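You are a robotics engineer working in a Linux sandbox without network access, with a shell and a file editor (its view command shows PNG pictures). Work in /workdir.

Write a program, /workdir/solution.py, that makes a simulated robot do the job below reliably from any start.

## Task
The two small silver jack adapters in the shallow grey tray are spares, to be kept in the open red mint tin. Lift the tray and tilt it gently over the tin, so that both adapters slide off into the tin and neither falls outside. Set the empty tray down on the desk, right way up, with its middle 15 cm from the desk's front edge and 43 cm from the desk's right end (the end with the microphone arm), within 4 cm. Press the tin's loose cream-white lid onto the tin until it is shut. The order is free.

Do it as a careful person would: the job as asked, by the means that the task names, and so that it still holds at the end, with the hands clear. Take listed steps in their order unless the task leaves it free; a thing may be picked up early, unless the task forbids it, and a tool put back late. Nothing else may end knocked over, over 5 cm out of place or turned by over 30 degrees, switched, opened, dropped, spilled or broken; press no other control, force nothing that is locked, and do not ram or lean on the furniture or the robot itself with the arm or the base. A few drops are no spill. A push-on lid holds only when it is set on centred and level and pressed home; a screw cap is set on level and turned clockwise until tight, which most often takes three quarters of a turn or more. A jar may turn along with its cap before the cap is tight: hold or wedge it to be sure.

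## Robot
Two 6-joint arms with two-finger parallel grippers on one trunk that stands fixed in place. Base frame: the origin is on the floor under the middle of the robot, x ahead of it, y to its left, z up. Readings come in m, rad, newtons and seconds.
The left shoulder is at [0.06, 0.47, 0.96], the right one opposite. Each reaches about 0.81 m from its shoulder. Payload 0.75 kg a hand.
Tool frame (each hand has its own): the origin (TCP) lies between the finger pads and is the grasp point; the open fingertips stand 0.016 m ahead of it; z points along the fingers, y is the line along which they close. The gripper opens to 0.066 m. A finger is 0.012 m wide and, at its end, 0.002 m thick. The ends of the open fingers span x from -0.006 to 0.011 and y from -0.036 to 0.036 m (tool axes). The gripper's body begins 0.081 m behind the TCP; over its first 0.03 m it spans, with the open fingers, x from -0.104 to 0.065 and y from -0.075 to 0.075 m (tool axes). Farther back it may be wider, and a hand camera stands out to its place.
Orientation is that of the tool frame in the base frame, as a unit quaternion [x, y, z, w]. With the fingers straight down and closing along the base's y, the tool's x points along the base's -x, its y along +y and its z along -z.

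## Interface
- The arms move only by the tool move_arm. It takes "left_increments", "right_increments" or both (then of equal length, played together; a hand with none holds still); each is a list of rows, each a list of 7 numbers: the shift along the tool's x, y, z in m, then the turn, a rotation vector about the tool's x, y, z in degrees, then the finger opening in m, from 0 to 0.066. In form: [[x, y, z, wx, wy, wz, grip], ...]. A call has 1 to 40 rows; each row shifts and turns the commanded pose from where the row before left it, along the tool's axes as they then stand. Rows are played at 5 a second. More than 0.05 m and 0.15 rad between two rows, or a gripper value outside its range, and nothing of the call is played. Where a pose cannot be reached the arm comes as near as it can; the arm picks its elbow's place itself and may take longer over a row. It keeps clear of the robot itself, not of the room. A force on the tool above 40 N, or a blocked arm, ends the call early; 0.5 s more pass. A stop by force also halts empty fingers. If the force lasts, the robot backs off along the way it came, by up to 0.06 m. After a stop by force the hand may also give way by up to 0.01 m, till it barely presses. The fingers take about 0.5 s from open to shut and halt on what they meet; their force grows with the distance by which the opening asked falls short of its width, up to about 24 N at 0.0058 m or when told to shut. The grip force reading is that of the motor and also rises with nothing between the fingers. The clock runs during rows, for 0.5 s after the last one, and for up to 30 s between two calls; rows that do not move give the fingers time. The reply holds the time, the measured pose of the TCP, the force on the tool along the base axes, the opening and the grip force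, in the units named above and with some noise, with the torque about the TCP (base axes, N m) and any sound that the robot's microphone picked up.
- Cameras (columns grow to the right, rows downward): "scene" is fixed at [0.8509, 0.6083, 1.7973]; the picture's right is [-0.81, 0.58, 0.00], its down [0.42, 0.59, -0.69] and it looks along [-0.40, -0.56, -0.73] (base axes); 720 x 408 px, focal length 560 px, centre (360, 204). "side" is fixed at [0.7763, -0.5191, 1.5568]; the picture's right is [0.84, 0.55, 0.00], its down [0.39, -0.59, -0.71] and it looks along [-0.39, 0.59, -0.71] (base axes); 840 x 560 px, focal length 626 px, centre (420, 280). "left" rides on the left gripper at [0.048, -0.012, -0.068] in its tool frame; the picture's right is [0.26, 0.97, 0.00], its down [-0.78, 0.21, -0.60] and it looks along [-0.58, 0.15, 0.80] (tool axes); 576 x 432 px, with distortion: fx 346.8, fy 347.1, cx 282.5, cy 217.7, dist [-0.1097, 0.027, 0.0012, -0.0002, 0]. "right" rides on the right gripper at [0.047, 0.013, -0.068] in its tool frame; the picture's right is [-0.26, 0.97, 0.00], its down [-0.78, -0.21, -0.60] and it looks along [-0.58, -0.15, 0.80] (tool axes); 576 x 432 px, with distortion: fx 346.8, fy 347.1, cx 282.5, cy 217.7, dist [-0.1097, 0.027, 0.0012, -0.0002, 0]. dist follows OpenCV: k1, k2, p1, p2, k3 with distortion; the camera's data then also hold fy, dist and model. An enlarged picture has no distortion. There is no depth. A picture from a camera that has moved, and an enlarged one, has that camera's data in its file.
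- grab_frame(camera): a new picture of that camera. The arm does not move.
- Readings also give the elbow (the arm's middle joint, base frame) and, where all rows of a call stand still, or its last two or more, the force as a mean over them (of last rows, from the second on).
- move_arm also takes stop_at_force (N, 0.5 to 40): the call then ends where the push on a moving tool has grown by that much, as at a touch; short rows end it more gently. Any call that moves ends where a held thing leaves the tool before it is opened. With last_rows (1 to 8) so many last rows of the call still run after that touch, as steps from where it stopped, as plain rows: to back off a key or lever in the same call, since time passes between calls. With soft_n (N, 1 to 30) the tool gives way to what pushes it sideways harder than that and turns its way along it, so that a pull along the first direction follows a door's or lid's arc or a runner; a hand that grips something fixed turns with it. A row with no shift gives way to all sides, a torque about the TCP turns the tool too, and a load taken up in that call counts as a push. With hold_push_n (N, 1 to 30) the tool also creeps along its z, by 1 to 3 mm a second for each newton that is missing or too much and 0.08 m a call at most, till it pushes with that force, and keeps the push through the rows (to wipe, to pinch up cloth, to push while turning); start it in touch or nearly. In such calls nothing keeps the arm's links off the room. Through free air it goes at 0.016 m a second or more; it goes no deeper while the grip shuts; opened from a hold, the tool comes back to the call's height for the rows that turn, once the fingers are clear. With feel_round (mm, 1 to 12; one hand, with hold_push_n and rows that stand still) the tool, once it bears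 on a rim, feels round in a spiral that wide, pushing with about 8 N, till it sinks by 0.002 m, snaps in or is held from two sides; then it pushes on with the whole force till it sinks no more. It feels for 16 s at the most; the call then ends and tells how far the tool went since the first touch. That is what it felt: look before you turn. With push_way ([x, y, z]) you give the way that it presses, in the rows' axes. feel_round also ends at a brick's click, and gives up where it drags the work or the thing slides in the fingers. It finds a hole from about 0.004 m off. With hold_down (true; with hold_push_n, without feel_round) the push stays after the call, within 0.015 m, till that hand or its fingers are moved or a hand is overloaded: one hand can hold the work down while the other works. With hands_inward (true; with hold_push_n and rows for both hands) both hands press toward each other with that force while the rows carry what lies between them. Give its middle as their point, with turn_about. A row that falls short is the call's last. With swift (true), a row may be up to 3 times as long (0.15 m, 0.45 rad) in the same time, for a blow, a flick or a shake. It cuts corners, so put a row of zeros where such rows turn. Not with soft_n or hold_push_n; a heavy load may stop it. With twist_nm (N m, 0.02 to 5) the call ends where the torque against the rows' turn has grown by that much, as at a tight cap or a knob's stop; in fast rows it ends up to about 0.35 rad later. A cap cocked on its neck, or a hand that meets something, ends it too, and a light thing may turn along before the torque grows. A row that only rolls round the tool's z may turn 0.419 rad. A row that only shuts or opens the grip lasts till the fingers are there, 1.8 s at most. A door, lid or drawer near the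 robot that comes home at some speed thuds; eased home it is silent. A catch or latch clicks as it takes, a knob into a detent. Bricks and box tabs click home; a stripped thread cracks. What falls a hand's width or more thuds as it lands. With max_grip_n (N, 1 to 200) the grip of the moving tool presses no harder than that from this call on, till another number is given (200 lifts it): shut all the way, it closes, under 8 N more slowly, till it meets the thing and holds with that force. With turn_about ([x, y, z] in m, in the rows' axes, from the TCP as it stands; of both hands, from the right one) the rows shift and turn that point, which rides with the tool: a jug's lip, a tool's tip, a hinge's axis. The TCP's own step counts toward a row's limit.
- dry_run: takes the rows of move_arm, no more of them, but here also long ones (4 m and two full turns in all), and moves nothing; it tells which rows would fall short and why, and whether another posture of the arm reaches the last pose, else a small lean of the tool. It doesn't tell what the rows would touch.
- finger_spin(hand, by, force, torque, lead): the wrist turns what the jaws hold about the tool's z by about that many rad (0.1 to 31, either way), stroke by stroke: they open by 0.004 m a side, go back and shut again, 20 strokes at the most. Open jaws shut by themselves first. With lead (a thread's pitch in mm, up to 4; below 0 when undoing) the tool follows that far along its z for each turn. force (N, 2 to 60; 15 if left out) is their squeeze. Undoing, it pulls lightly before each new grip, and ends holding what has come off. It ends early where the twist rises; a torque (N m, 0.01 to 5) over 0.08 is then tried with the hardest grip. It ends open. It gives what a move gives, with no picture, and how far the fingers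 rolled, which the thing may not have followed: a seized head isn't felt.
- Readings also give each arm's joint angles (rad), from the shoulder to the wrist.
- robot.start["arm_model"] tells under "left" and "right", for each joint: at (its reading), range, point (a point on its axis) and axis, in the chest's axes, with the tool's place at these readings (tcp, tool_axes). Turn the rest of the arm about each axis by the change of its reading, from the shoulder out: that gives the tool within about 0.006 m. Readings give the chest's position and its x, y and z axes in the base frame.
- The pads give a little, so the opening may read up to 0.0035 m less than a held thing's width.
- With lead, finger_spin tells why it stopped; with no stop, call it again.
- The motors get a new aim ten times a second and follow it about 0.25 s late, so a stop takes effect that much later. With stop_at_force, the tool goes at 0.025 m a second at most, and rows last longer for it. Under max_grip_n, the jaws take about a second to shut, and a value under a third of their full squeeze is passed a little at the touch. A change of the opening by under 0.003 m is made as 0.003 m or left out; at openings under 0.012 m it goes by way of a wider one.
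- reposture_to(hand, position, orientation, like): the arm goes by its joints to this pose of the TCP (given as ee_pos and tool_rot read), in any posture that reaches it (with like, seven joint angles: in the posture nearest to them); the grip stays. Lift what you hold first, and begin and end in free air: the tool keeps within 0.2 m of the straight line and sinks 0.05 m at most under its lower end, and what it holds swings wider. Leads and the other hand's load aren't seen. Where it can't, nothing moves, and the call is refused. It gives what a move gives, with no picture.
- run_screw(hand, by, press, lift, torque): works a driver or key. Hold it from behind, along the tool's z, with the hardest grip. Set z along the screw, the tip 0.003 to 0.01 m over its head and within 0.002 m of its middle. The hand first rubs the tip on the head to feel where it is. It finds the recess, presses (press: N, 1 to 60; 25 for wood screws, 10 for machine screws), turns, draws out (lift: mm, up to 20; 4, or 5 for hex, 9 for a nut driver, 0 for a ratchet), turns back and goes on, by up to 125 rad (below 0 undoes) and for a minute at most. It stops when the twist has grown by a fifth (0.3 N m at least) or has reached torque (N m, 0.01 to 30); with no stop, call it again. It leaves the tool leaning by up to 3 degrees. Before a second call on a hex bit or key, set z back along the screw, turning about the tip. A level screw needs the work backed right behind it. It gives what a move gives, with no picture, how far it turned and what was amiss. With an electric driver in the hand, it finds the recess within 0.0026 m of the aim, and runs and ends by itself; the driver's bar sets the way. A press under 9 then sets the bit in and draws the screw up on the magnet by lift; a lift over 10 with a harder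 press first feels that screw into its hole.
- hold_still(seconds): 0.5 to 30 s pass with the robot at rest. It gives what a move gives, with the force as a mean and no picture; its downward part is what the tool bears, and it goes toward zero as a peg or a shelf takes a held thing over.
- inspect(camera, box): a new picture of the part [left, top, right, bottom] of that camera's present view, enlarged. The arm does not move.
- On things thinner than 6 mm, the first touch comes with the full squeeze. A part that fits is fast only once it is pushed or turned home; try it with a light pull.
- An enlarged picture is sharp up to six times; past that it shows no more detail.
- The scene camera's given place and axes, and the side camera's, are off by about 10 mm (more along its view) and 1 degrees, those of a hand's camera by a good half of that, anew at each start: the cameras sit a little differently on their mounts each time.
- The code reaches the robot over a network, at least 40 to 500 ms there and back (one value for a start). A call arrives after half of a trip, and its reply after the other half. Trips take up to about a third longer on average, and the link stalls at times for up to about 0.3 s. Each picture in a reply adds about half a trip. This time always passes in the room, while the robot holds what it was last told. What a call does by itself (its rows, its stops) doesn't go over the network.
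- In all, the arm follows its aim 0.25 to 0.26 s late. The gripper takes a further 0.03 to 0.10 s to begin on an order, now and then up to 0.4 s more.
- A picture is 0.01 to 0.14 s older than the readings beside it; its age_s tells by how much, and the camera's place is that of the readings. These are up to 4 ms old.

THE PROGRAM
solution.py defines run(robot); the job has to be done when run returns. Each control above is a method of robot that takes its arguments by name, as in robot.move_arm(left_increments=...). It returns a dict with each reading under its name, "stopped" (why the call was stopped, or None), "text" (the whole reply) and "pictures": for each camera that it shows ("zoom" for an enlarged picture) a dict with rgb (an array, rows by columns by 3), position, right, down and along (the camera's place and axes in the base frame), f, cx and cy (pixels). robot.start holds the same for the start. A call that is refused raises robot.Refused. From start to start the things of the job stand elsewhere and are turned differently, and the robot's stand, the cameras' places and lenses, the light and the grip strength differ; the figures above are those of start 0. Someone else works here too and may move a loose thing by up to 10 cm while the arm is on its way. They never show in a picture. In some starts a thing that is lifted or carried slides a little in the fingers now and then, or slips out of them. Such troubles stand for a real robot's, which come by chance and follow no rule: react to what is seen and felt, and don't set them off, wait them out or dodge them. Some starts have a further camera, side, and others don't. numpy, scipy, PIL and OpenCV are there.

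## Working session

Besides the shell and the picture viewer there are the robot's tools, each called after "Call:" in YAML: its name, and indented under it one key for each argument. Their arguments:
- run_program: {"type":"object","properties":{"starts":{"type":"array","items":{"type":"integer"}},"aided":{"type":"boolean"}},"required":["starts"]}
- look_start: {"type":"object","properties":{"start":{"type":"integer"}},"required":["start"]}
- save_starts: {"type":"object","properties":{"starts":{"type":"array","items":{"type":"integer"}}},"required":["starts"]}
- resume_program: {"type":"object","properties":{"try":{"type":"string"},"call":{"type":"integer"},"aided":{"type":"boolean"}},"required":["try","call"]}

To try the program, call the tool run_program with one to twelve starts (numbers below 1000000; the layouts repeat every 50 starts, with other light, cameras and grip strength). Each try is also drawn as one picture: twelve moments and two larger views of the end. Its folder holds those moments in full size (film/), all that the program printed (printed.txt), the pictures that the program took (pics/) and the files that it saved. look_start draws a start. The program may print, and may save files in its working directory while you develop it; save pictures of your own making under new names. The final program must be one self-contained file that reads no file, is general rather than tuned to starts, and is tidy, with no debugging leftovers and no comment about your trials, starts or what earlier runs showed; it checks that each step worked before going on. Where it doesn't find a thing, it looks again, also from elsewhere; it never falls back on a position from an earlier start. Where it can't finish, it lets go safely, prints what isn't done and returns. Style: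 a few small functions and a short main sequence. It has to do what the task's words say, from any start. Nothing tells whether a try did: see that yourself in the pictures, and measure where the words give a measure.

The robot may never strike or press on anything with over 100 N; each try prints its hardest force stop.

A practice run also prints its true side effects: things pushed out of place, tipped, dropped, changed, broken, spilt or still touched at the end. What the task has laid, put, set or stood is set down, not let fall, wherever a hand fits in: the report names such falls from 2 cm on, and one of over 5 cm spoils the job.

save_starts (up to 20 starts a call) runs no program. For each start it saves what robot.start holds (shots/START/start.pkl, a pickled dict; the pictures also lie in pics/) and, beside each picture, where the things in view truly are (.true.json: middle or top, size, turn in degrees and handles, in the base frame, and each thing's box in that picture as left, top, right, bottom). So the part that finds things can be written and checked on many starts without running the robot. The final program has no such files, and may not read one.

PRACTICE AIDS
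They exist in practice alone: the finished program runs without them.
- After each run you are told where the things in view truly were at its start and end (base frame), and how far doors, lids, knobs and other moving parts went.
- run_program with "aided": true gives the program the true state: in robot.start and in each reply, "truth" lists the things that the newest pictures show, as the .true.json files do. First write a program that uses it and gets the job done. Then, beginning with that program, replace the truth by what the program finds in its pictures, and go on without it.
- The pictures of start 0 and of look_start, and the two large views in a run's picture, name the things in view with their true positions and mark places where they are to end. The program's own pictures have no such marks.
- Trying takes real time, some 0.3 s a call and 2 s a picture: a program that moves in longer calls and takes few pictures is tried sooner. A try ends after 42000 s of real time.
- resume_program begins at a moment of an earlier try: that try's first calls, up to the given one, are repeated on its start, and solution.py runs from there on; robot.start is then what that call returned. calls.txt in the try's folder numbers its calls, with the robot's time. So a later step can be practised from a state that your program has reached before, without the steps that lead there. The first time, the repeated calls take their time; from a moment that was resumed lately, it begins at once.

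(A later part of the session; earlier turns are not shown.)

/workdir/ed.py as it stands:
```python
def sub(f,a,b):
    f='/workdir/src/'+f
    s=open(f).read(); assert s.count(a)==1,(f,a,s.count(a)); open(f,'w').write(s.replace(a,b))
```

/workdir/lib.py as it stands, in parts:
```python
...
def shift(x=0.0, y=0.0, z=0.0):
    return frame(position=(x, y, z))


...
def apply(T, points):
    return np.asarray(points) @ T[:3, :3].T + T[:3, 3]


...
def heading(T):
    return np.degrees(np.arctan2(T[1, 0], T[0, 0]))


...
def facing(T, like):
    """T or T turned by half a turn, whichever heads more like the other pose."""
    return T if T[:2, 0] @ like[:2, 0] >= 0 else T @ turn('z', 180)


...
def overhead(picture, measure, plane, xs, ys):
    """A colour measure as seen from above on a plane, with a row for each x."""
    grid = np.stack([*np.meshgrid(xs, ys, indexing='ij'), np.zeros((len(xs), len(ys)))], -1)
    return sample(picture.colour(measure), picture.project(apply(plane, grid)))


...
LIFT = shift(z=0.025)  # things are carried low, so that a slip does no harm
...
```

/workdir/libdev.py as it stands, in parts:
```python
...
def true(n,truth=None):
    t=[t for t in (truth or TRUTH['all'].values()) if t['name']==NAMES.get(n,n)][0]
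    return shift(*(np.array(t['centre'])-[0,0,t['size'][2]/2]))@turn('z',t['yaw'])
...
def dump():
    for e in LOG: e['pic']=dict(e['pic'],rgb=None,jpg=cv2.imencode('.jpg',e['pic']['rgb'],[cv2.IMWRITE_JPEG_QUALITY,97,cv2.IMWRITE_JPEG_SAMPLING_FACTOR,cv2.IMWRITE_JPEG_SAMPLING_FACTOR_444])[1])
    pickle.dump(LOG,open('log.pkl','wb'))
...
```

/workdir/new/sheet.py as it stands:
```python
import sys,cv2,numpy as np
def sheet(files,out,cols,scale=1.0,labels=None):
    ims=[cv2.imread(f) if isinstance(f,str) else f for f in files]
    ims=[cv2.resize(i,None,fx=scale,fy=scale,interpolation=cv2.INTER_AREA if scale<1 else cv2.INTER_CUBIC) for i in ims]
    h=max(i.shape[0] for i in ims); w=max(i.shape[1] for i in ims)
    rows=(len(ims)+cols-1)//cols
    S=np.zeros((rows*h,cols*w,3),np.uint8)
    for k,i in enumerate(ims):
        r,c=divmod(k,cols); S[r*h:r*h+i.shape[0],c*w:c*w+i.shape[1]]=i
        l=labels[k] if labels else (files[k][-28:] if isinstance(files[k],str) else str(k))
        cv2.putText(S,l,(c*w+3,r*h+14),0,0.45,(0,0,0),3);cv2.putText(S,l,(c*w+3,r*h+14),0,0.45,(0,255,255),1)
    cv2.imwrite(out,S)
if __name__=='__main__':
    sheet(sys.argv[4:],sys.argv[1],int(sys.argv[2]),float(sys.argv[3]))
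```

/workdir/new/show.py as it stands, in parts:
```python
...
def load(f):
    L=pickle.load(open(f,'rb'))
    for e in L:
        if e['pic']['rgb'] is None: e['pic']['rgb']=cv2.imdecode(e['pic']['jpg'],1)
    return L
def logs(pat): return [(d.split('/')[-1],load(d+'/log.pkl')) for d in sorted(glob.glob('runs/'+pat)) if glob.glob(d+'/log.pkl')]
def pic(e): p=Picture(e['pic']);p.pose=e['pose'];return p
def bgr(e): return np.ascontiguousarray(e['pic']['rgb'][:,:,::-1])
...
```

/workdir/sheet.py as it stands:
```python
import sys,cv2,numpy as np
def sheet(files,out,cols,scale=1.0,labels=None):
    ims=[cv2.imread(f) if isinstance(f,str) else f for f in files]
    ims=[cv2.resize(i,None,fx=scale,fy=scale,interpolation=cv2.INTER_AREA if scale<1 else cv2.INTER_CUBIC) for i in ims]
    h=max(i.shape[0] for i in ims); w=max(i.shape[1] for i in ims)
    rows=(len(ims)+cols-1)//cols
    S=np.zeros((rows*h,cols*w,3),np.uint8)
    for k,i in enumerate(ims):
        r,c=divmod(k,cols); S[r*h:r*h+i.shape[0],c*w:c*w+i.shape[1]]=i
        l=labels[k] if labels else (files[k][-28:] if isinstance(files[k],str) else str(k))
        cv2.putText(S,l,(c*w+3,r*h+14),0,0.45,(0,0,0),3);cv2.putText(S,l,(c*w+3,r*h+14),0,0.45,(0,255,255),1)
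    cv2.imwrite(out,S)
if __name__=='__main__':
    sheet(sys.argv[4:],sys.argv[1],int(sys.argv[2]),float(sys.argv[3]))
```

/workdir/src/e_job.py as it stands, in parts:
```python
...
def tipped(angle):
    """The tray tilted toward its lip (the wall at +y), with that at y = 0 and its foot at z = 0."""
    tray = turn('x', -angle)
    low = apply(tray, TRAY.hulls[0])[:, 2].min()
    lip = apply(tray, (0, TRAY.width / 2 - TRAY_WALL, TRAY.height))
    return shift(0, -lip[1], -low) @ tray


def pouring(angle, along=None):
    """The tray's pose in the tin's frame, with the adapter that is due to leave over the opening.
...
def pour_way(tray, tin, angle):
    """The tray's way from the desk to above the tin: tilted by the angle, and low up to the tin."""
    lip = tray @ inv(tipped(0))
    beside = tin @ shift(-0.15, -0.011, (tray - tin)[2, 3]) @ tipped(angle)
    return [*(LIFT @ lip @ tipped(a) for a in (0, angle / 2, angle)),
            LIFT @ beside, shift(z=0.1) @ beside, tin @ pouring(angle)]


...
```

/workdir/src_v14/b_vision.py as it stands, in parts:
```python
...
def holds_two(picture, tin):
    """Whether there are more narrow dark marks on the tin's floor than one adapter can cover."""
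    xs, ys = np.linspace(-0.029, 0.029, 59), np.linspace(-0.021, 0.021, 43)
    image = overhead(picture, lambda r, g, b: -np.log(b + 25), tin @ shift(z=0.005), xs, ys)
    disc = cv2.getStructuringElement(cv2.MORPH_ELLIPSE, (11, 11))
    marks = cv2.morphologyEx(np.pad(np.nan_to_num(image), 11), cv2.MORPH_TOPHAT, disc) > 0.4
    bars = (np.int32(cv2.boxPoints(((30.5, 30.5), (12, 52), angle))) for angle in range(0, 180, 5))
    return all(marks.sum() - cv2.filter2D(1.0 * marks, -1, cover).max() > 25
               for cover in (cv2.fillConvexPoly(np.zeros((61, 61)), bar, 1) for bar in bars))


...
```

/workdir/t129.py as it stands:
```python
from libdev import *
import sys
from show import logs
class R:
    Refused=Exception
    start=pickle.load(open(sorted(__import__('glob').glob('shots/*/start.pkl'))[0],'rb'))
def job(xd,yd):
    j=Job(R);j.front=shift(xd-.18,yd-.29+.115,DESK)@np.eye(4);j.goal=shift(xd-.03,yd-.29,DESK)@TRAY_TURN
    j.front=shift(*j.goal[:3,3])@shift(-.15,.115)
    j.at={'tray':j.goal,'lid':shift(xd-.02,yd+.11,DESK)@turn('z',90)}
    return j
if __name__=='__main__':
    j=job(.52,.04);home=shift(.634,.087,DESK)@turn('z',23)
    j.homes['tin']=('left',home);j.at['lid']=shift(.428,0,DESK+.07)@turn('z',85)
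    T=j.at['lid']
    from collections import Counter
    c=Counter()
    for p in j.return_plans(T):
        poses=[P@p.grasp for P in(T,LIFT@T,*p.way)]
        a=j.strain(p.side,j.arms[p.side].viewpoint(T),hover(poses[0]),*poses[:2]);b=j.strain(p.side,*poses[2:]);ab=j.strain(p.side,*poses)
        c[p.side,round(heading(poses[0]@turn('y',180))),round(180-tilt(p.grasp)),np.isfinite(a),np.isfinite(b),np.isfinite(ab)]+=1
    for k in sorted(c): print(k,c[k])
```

```bash
cd /workdir; cat > t150.py <<'E'
from show import *
import os
out=[]
for d in sorted(glob.glob('runs/0[4-9]*_start*')):
    if not os.path.exists(d+'/log.pkl'): continue
    try: L=pickle.load(open(d+'/log.pkl','rb'))
    except Exception as ex: continue
    for i,e in enumerate(L):
        if e['tag']=='marks' and e.get('last'):
            t=e['last'];tr=[x for x in t if x['name']=='badge blank tray'];ad=[x for x in t if x['name']=='jack adapter']
            if not tr: continue
            T=facing(true('tray',t),e['T'])
            A=[]
            for a in ad:
                p=apply(inv(T),a['centre'])
                if abs(p[0])<.085 and abs(p[1])<.06: A.append((p,(a['yaw']-heading(T)+180)%360-180,a.get('tilt')))
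            e=dict(e);e['name']=d[5:];e['i']=i;e['A']=A;e['Tt']=T;e.pop('truth');out.append(e)
pickle.dump(out,open('marks2.pkl','wb'));print(len(out))
for e in out:
    A=e['A']
    if len(A)==1 or len(A)==2 and (abs(abs(A[0][0][0]-A[1][0][0])-.025)>.006 or max(abs(np.sin(np.radians(a[1]))) for a in A)>.3):
        print(e['name'],e['i'],[(np.round(p*1000).astype(int).tolist(),round(y)) for p,y,_ in A])
E
python3 t150.py
```

```text
891
040_start8 4 [([26, -23, 8], -145)]
040_start8 6 [([26, -23, 8], -145)]
040_start8 8 [([26, -23, 8], -145)]
040_start8 10 [([26, -23, 8], -145)]
041_start8 5 [([26, -23, 8], -145)]
043_start8 5 [([26, -23, 8], -145)]
043_start8 10 [([26, -23, 8], -145)]
043_start8 29 [([32, -30, 8], -156), ([32, -3, 8], -180)]
043_start8 64 [([-3, -37, 8], 12), ([-17, 10, 8], 144)]
044_start14 66 [([29, 5, 8], -177), ([46, -9, 8], -178)]
044_start14 91 [([35, 4, 8], -176), ([43, -11, 8], -180)]
045_start21 33 [([-13, 36, 8], 179), ([25, 22, 8], -151)]
045_start21 37 [([-10, 35, 8], 179), ([29, 21, 8], -151)]
045_start26 80 [([12, -3, 8], 179)]
045_start26 92 [([12, -3, 8], 179)]
045_start26 104 [([12, -3, 8], 179)]
045_start26 120 [([12, -3, 8], 179)]
045_start26 132 [([12, -3, 8], 179)]
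045_start26 144 [([12, -3, 8], 179)]
045_start26 155 [([12, -3, 8], 179)]
045_start26 169 [([12, -3, 8], 179)]
045_start26 185 [([12, -3, 8], 179)]
049_start66 56 [([-5, 6, 8], -150), ([23, -4, 8], -153)]
049_start66 60 [([-1, 6, 8], -150), ([27, -3, 8], -152)]
057_start104 33 [([-21, -18, 8], -114), ([17, -27, 8], -145)]
057_start104 43 [([-18, -18, 8], -115), ([14, -30, 8], -149)]
057_start104 47 [([-13, -17, 8], -115), ([19, -29, 8], -149)]
060_start109 33 [([-12, 24, 8], -176), ([22, 17, 8], -157)]
060_start109 37 [([-6, 23, 8], -176), ([26, 17, 8], -157)]
061_start100 87 [([-59, -20, 8], -89), ([-9, 15, 8], -146)]
061_start100 91 [([-51, -21, 8], -87), ([-1, 17, 8], -146)]
061_start112 33 [([-25, 12, 8], -150), ([7, 18, 8], -150)]
061_start112 37 [([-18, 12, 8], -150), ([14, 17, 8], -149)]
063_start136 34 [([-26, 33, 8], -162), ([9, 34, 8], -162)]
063_start138 34 [([-11, 10, 8], -175), ([34, 2, 8], -143)]
063_start138 38 [([-5, 10, 8], -176), ([40, 1, 8], -144)]
064_start156 36 [([2, -4, 8], 0)]
064_start156 41 [([2, -4, 8], 0)]
064_start156 46 [([2, -4, 8], 0)]
064_start156 56 [([3, -2, 16], 0), ([2, -4, 8], 0)]
064_start156 66 [([6, 15, 8], 6), ([4, 0, 8], -4)]
074_start200 50 [([-6, 11, 8], -128), ([32, 26, 8], -155)]
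074_start200 62 [([-6, 11, 8], -128), ([32, 26, 8], -155)]
074_start213 38 [([-22, 12, 8], -139), ([15, 23, 8], -150)]
074_start213 50 [([-22, 12, 8], -139), ([15, 23, 8], -150)]
074_start213 59 [([21, 4, 8], -161)]
074_start213 73 [([-27, 55, 4], -179), ([23, 2, 8], -159)]
074_start213 77 [([25, 3, 8], -160)]
074_start213 81 [([25, 3, 8], -160)]
074_start213 95 [([24, -9, 8], -174), ([24, 9, 8], -160)]
```

```bash
cd /workdir; for r in 045_start21 049_start66 057_start104 060_start109 061_start100 061_start112 063_start136 063_start138; do echo "== $r"; grep -E "POUR (70|100|107|114|120)|rings" runs/$r/trace.txt | cut -c1-120; done
```

```text
== 045_start21
232 POUR 70 68 tin 430,12 lip -25,-10 gap 18 ad ['-38,-18,98', '-1,-21,103']
270 POUR 100 101 tin 430,12 lip -23,-14 gap 11 ad ['-37,-16,88', '2,-15,93']
278 POUR 107 108 tin 430,11 lip -12,-12 gap 13 ad ['-26,-14,91', '-2,13,8']
285 POUR 114 115 tin 430,16 lip -12,-12 gap 11 ad ['-4,-8,8', '-5,13,8']
293 POUR 120 121 tin 430,16 lip -7,-11 gap 14 ad ['-4,-8,8', '-5,13,8']
320 #68 rings 7
== 049_start66
270 POUR 70 69 tin 431,2 lip -21,-14 gap 22 ad ['-31,-21,102', '2,-24,108']
309 POUR 100 102 tin 431,2 lip -17,-14 gap 11 ad ['-28,-17,89', '6,-14,93']
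317 POUR 100 102 tin 431,2 lip -10,-8 gap 18 ad ['-21,-11,96', '13,-7,101']
323 POUR 107 110 tin 433,3 lip -16,-7 gap 13 ad ['21,-17,27', '-5,-13,8']
329 POUR 114 117 tin 433,3 lip -18,-10 gap 12 ad ['21,-17,27', '-5,-13,8']
335 POUR 120 122 tin 433,3 lip -17,-12 gap 13 ad ['21,-17,27', '-5,-13,8']
361 #95 rings 5
== 057_start104
262 POUR 70 69 tin 432,-22 lip -5,-10 gap 21 ad ['-43,-17,101', '10,-18,100']
299 POUR 100 102 tin 432,-22 lip -2,-13 gap 10 ad ['-40,-16,88', '13,-15,87']
305 POUR 107 108 tin 432,-22 lip -1,-12 gap 11 ad ['-39,-15,90', '14,-14,89']
311 POUR 114 117 tin 431,-21 lip -1,-10 gap 14 ad ['-94,28,4', '0,8,8']
317 POUR 120 122 tin 431,-21 lip -1,-9 gap 15 ad ['-94,28,4', '0,8,8']
345 #78 rings 4
== 060_start109
236 POUR 70 69 tin 432,1 lip -18,-11 gap 24 ad ['-28,-19,104', '5,-22,110']
267 POUR 100 101 tin 432,1 lip -18,-14 gap 8 ad ['-28,-16,85', '6,-13,90']
274 POUR 107 108 tin 432,2 lip -14,-13 gap 11 ad ['-24,-16,89', '5,16,8']
280 POUR 114 115 tin 431,6 lip -16,-15 gap 8 ad ['4,-7,8', '-2,15,8']
286 POUR 114 115 tin 431,6 lip -12,-8 gap 9 ad ['4,-7,8', '-2,15,8']
292 POUR 120 121 tin 431,6 lip -11,-12 gap 15 ad ['4,-7,8', '-2,15,8']
318 #68 rings True
== 061_start100
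406 POUR 70 73 tin 430,-4 lip 37,-11 gap 23 ad ['-14,-23,122', '34,-18,104']
442 POUR 100 98 tin 429,-5 lip 34,-12 gap 5 ad ['6,-6,8', '30,-15,83']
451 POUR 107 105 tin 429,-5 lip 21,-12 gap 13 ad ['6,-6,8', '18,-14,91']
459 POUR 114 114 tin 426,-4 lip 4,-12 gap 5 ad ['6,-9,8', '-12,-0,17']
466 POUR 120 121 tin 426,-4 lip 6,-10 gap 13 ad ['6,-9,8', '-12,-0,17']
495 #122 rings True
== 061_start112
233 POUR 70 70 tin 432,-4 lip 5,-13 gap 23 ad ['-23,-19,103', '10,-22,109']
259 POUR 100 101 tin 431,-4 lip 6,-13 gap 9 ad ['-22,-16,87', '5,11,8']
265 POUR 107 109 tin 430,-3 lip -0,-14 gap 11 ad ['3,16,8', '5,5,8']
271 POUR 114 116 tin 430,-3 lip -7,-11 gap 13 ad ['3,16,8', '5,5,8']
277 POUR 120 121 tin 430,-3 lip -7,-12 gap 13 ad ['3,16,8', '5,5,8']
283 POUR 120 122 tin 430,-3 lip -4,-6 gap 13 ad ['3,16,8', '5,5,8']
311 #68 rings True
== 063_start136
197 POUR 70 69 tin 429,7 lip 12,-10 gap 26 ad ['-23,-17,106', '14,-20,111']
235 POUR 100 101 tin 429,7 lip 14,-11 gap 12 ad ['-22,-13,89', '16,-12,94']
243 POUR 107 104 tin 428,7 lip 7,-11 gap 7 ad ['5,-10,8', '-7,14,8']
250 POUR 107 111 tin 428,7 lip 13,-11 gap 9 ad ['5,-10,8', '-7,14,8']
258 POUR 114 116 tin 428,7 lip 7,-10 gap 17 ad ['5,-10,8', '-7,14,8']
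264 POUR 120 121 tin 428,7 lip 6,-12 gap 10 ad ['5,-10,8', '-7,14,8']
292 #67 rings True
== 063_start138
233 POUR 70 69 tin 421,-12 lip -25,-9 gap 25 ad ['-31,-17,105', '11,-18,109']
259 POUR 100 100 tin 421,-12 lip -23,-9 gap 7 ad ['-29,-12,85', '14,-10,88']
265 POUR 107 108 tin 419,-19 lip -12,-11 gap 11 ad ['-17,-12,89', '-1,10,8']
271 POUR 114 115 tin 419,-18 lip -18,-8 gap 7 ad ['3,18,8', '-1,5,8']
279 POUR 114 115 tin 419,-18 lip -13,-9 gap 16 ad ['3,18,8', '-1,5,8']
285 POUR 120 121 tin 419,-18 lip -12,-9 gap 11 ad ['3,18,8', '-1,5,8']
311 #69 rings True
```

```bash
cd /workdir; cat > t151.py <<'E'
from show import *
M=pickle.load(open('marks2.pkl','rb'))
want=[('043_start8',29),('043_start8',64),('044_start14',66),('045_start21',37),('049_start66',60),('057_start104',47),('060_start109',37),('061_start100',91),('061_start112',37),('063_start136',34),('063_start138',38),('064_start156',56),('064_start156',66),('074_start200',62),('074_start213',50),('074_start213',95),('074_start213',81),('045_start26',92)]
ims=[];lab=[]
xs, ys = np.arange(-0.075, 0.075, 0.0005), np.arange(-0.05, 0.05, 0.0005)
for e in M:
    if (e['name'],e['i']) in want:
        if e['pic']['rgb'] is None: e['pic']['rgb']=cv2.imdecode(e['pic']['jpg'],1)
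        p=pic(e)
        ch=[overhead(p,lambda r,g,b,k=k:(b,g,r)[k],e['T']@shift(z=0.008),xs,ys) for k in range(3)]
        im=np.nan_to_num(np.dstack(ch)).astype(np.uint8)
        ims.append(np.ascontiguousarray(im.transpose(1,0,2)[::-1]));lab.append(f"{e['name']} {e['i']}")
sheet(ims,'v/a.png',4,1,lab)
E
python3 t151.py
```

```text
(no output)
```

View /workdir/v/a.png

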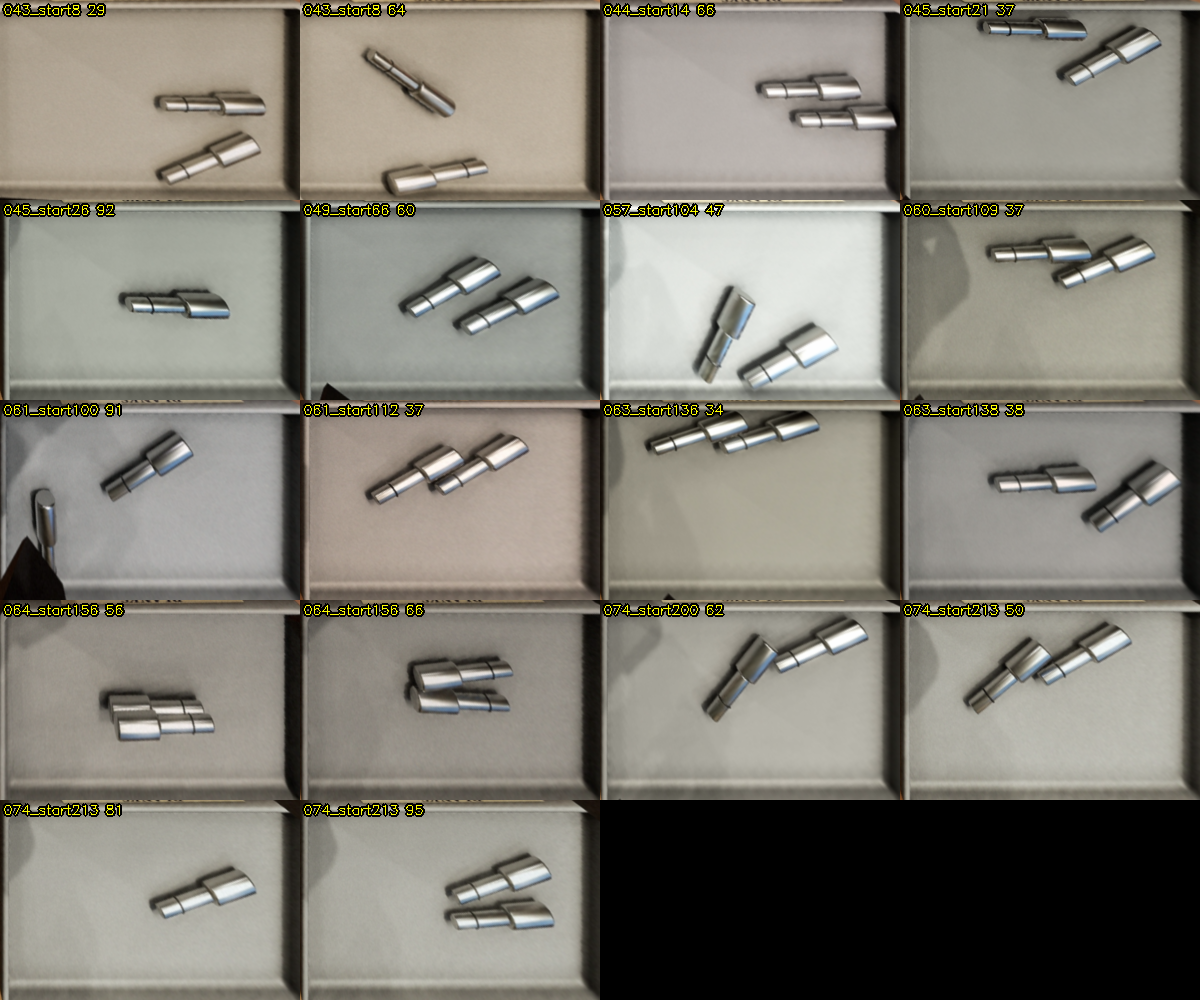

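```bash
cd /workdir; grep -E "tilted" runs/074_start200/trace.txt | cut -c1-80 | head -12;  grep -E "tilted" runs/074_start7/trace.txt | cut -c1-80 | head -5; python3 - <<'E'
from show import *
ims=[];lab=[]
for r,n in (('074_start200',6),('074_start7',6)):
    L=logs(r)[0][1]
    for i,e in [(i,e) for i,e in enumerate(L) if e.get('shape')=='tilted'][:n]:
        ims.append(bgr(e));lab.append(f'{r} {i}')
sheet(ims,'v/a.png',4,0.55,lab)
E
```

```text
299 #69 tilt_tray tilted 0.78 473,-9,956/-68,3,85 G -3,15,12 E 2,-5,-0/1
305 #71 tilt_tray tilted 0.65 475,-24,946/-62,2,85 G -1,-1,-1 E 1,-6,0/0
311 #73 tilt_tray tilted 0.67 471,-19,944/-69,0,87 G 1,2,0 E 4,-7,-1/0
317 #75 tilt_tray tilted 0.78 463,-18,937/-82,2,85 G -2,4,1 E 2,-4,0/-0
323 #77 tilt_tray tilted 0.76 461,-24,929/-84,1,86 G 2,-3,2 E 4,-8,-2/1
329 #79 tilt_tray tilted 0.73 457,-11,926/-96,2,84 G -4,6,1 E 9,-0,-6/1
335 #81 tilt_tray tilted 0.77 453,-17,924/-99,0,87 G -0,-1,-2 E 11,-2,-6/1
341 #83 tilt_tray tilted 0.82 447,-24,927/-107,0,86 G -2,1,-1 E 11,-3,-6/0
347 #85 tilt_tray tilted 0.80 440,-34,927/-113,-0,87 G 1,-0,-1 E 11,-2,-5/1
353 #87 tilt_tray tilted 0.80 435,-35,926/-120,-0,86 G 0,2,0 E 12,-4,-7/1
143 #28 tilt_tray tilted 0.82 468,-21,940/-67,-2,81 G 1,8,6 E -4,-7,-9/-2
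149 #30 tilt_tray tilted 0.79 462,-26,932/-72,-2,80 G -1,1,-2 E -4,-6,-10/-2
155 #32 tilt_tray tilted 0.81 458,-25,929/-80,-2,80 G -0,0,-1 E -4,-6,-10/-2
161 #34 tilt_tray tilted 0.75 453,-25,920/-87,-1,80 G 1,-3,1 E -3,-6,-10/-2
167 #36 tilt_tray tilted 0.77 450,-27,924/-94,-1,79 G 2,-2,-4 E 1,-11,-6/-2
```

View /workdir/v/a.png

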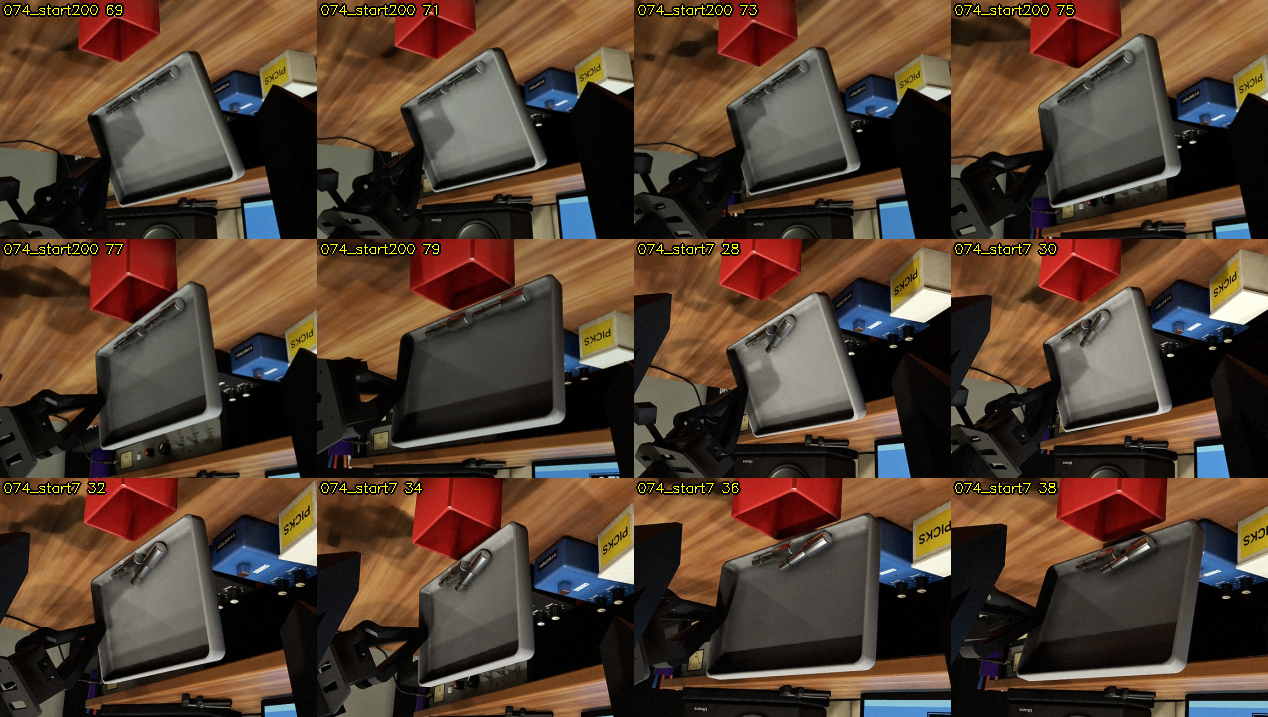

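```bash
cd /workdir; cat > t152.py <<'E'
from show import *
import os
out=[]
for d in sorted(glob.glob('runs/0[4-9]*_start*')):
    if not os.path.exists(d+'/log.pkl'): continue
    try: L=pickle.load(open(d+'/log.pkl','rb'))
    except Exception as ex: continue
    for i,e in enumerate(L):
        if e['tag']=='above' and e.get('last'):
            t=e['last']
            try: T=true('tin',t)
            except: continue
            n=sum(1 for a in t if a['name']=='jack adapter' and norm(apply(inv(T),a['centre'])[:2])<.035)
            e=dict(e);e['name']=d[5:];e['i']=i;e['n']=n;e.pop('truth');out.append(e)
pickle.dump(out,open('above2.pkl','wb'));print(len(out))
E
python3 t152.py; cat > t153.py <<'E'
from show import *
M=load('above2.pkl')
def resid(picture,tin):
    xs, ys = np.linspace(-0.029, 0.029, 59), np.linspace(-0.021, 0.021, 43)
    image = overhead(picture, lambda r, g, b: -np.log(b + 25), tin @ shift(z=0.005), xs, ys)
    disc = cv2.getStructuringElement(cv2.MORPH_ELLIPSE, (11, 11))
    marks = cv2.morphologyEx(np.pad(np.nan_to_num(image), 11), cv2.MORPH_TOPHAT, disc) > 0.4
    bars = (np.int32(cv2.boxPoints(((30.5, 30.5), (12, 52), angle))) for angle in range(0, 180, 5))
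    return min(marks.sum() - cv2.filter2D(1.0 * marks, -1, cover).max() for cover in (cv2.fillConvexPoly(np.zeros((61, 61)), bar, 1) for bar in bars))
R=[(round(resid(pic(e),e['T'])),e['n'],e['name'],e['i']) for e in M]
for r in sorted(R)[:32]: print(r)
print([r for r in R if r[1]<2]); print(np.percentile([r[0] for r in R if r[1]==2],[5,25,50,75]))
E
python3 t153.py
```

```text
183
(0, 1, '045_start26', 62)
(0, 1, '045_start26', 64)
(0, 1, '045_start26', 66)
(3, 2, '049_start66', 95)
(4, 1, '074_start200', 91)
(6, 1, '057_start104', 78)
(9, 2, '074_start0', 63)
(16, 2, '046_start11', 57)
(18, 2, '046_start11', 74)
(19, 2, '048_start32', 52)
(19, 2, '074_start229', 54)
(19, 2, '074_start229', 56)
(20, 2, '044_start19', 53)
(22, 1, '074_start200', 93)
(23, 2, '074_start0', 65)
(30, 2, '046_start11', 53)
(31, 1, '074_start200', 95)
(31, 2, '047_start37', 53)
(33, 2, '046_start11', 70)
(33, 2, '061_start121', 49)
(37, 2, '046_start11', 55)
(41, 2, '046_start11', 72)
(48, 2, '060_start101', 49)
(48, 2, '061_start100', 122)
(49, 2, '047_start20', 72)
(49, 2, '050_start76', 75)
(50, 2, '047_start20', 55)
(50, 2, '049_start68', 50)
(51, 2, '047_start20', 59)
(53, 2, '047_start20', 76)
(54, 2, '047_start20', 74)
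(55, 2, '066_start140', 64)
[(0, 1, '045_start26', 62), (0, 1, '045_start26', 64), (0, 1, '045_start26', 66), (6, 1, '057_start104', 78), (4, 1, '074_start200', 91), (22, 1, '074_start200', 93), (31, 1, '074_start200', 95)]
[ 28.25  90.75 116.   161.25]
```

```bash
cd /workdir; cat t144.py; echo ----; cat t148.py; echo ----; cat ed.py
```

```text
from t129 import *
j=job(0.47,-0.01)
j.at['tin']=shift(0.432,-0.032,DESK)@turn('z',-89)
print('bother',j.bother(j.at['tin']))
for dx,dy,da in product((0,-.008,.008),(0,-.008,.008),(0,-5,5)):
    j.at['tin']=shift(0.432+dx,-0.032+dy,DESK)@turn('z',-89+da)
    out=[]
    for pl in j.lid_plans():
        T=j.at['lid'];poses=[P@pl.grasp for P in (T,LIFT@T,*pl.way)]
        view=j.arms['left'].viewpoint(T)
        out.append(j.strain('left',view,hover(poses[0]),*poses))
    if dx==0: print(dx,dy,da,round(j.bother(j.at['tin']),0),np.round(out))
----
from t129 import *
for xd in (.42,.47,.52):
  for yd in (-.01,.04,.09):
    j=job(xd,yd);j.at['tin']=shift(xd+.05,yd,DESK)
    pl=j.choose(TIN,j.tin_plans());w=pl.way[-1];out=[]
    for dx,dy in product((-.015,0,.015),(-.015,0,.015)):
        j.at['tin']=shift(dx,dy)@w
        P=j.pour_plans()[0];T=j.at['tray'];poses=[Q@P.grasp for Q in (T,LIFT@T,*P.way)]
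        back=[Q@P.grasp for Q in pour_way(T,facing(j.at['tin'],WORK),90)]
        out.append('%s/%.0f/%.0f/%s'%('%.0f'%j.bother(j.at['tin']),j.strain('right',*poses),stretch('right',*back),'L' if j.choose(LID,j.lid_plans()) else '-'))
    print(xd,yd,w[:2,3].round(3),*out)
----
def sub(f,a,b):
    f='/workdir/src/'+f
    s=open(f).read(); assert s.count(a)==1,(f,a,s.count(a)); open(f,'w').write(s.replace(a,b))
```

```bash
cd /workdir; cp -r src src_v15; python3 t148.py > /tmp/before.txt; cat > e1.py <<'E'
from ed import sub
sub('e_job.py','''    """The tray's way from the desk to above the tin: tilted by the angle, and low up to the tin."""
    lip = tray @ inv(tipped(0))
    beside = tin @ shift(-0.15, -0.011, (tray - tin)[2, 3]) @ tipped(angle)
    return [*(LIFT @ lip @ tipped(a) for a in (0, angle / 2, angle)),
            LIFT @ beside, shift(z=0.1) @ beside, tin @ pouring(angle)]
''','''    """The tray's way from the desk to above the tin; it stays level and low till it is near."""
    lip = tray @ inv(tipped(0))
    near = shift(y=(tin - lip)[1, 3] - 0.15) @ lip
    return [LIFT @ tray, *(LIFT @ near @ tipped(a) for a in (0, angle / 2, angle)),
            shift(z=0.1) @ near @ tipped(angle), tin @ pouring(angle)]
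''')
sub('b_vision.py','.max() > 25','.max() > 40')
E
python3 e1.py; ./mk.sh log; python3 t148.py > /tmp/after.txt; cat /tmp/before.txt; echo; cat /tmp/after.txt
```

```text
0.42 -0.01 [ 0.43 -0.02] 0/0/0/L 0/0/0/L 5/0/0/L 3/0/0/L 0/0/0/L 3/0/0/L 8/0/0/L 3/0/0/L 0/0/0/L
0.42 0.04 [ 0.43 -0.  ] 0/0/0/L 0/0/0/L 0/0/0/L 0/0/0/L 0/0/0/L 0/0/0/L 1/0/0/L 0/0/0/L 0/0/0/L
0.42 0.09 [ 0.43 -0.  ] 0/0/0/L 0/0/0/L 0/0/0/L 0/0/0/L 0/0/0/L 0/0/0/L 1/0/0/L 0/0/0/L 0/0/0/L
0.47 -0.01 [ 0.43 -0.02] 0/0/0/L 0/0/0/L 3/0/0/L 3/0/0/L 0/0/0/L 5/0/0/L 8/0/0/L 3/0/0/L 6/0/0/L
0.47 0.04 [ 0.43 -0.  ] 0/0/0/L 0/0/0/L 0/0/0/L 0/0/0/L 0/0/0/L 0/0/0/L 1/0/0/L 0/0/0/L 0/0/0/L
0.47 0.09 [ 0.43 -0.  ] 0/0/0/L 0/0/0/L 0/0/0/L 0/0/0/L 0/0/0/L 0/0/0/L 1/0/0/L 0/0/0/L 0/0/0/L
0.52 -0.01 [ 0.43 -0.  ] 0/0/0/L 0/0/0/L 0/0/0/L 0/0/0/L 0/0/0/L 3/0/0/L 1/0/0/L 1/0/0/L 8/0/0/L
0.52 0.04 [ 0.43 -0.  ] 0/0/0/L 0/0/0/L 0/0/0/L 0/0/0/L 0/0/0/L 0/0/0/L 1/0/0/L 0/0/0/L 0/0/0/L
0.52 0.09 [ 0.43 -0.  ] 0/0/0/L 0/0/0/L 0/0/0/L 0/0/0/L 0/0/0/L 0/0/0/L 1/0/0/L 0/0/0/L 0/0/0/L

0.42 -0.01 [ 0.43 -0.02] 0/3/0/L 0/1/0/L 5/0/0/L 3/3/0/L 0/1/0/L 3/0/0/L 8/3/0/L 3/1/0/L 0/0/0/L
0.42 0.04 [ 0.43 -0.  ] 0/0/0/L 0/0/0/L 0/0/0/L 0/0/0/L 0/0/0/L 0/0/0/L 1/0/0/L 0/0/0/L 0/0/0/L
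0.42 0.09 [ 0.43 -0.  ] 0/0/0/L 0/0/0/L 0/0/0/L 0/0/0/L 0/0/0/L 0/0/0/L 1/0/0/L 0/0/0/L 0/0/0/L
0.47 -0.01 [ 0.43 -0.02] 0/0/0/L 0/0/0/L 3/0/0/L 3/0/0/L 0/0/0/L 5/0/0/L 8/0/0/L 3/0/0/L 6/0/0/L
0.47 0.04 [ 0.43 -0.  ] 0/0/0/L 0/0/0/L 0/0/0/L 0/0/0/L 0/0/0/L 0/0/0/L 1/0/0/L 0/0/0/L 0/0/0/L
0.47 0.09 [ 0.43 -0.  ] 0/0/0/L 0/0/0/L 0/0/0/L 0/0/0/L 0/0/0/L 0/0/0/L 1/0/0/L 0/0/0/L 0/0/0/L
0.52 -0.01 [ 0.43 -0.  ] 0/0/0/L 0/0/0/L 0/0/0/L 0/0/0/L 0/0/0/L 3/0/0/L 1/0/0/L 1/0/0/L 8/0/0/L
0.52 0.04 [ 0.43 -0.  ] 0/0/0/L 0/0/0/L 0/0/0/L 0/0/0/L 0/0/0/L 0/0/0/L 1/0/0/L 0/0/0/L 0/0/0/L
0.52 0.09 [ 0.43 -0.  ] 0/0/0/L 0/0/0/L 0/0/0/L 0/0/0/L 0/0/0/L 0/0/0/L 1/0/0/L 0/0/0/L 0/0/0/L
```

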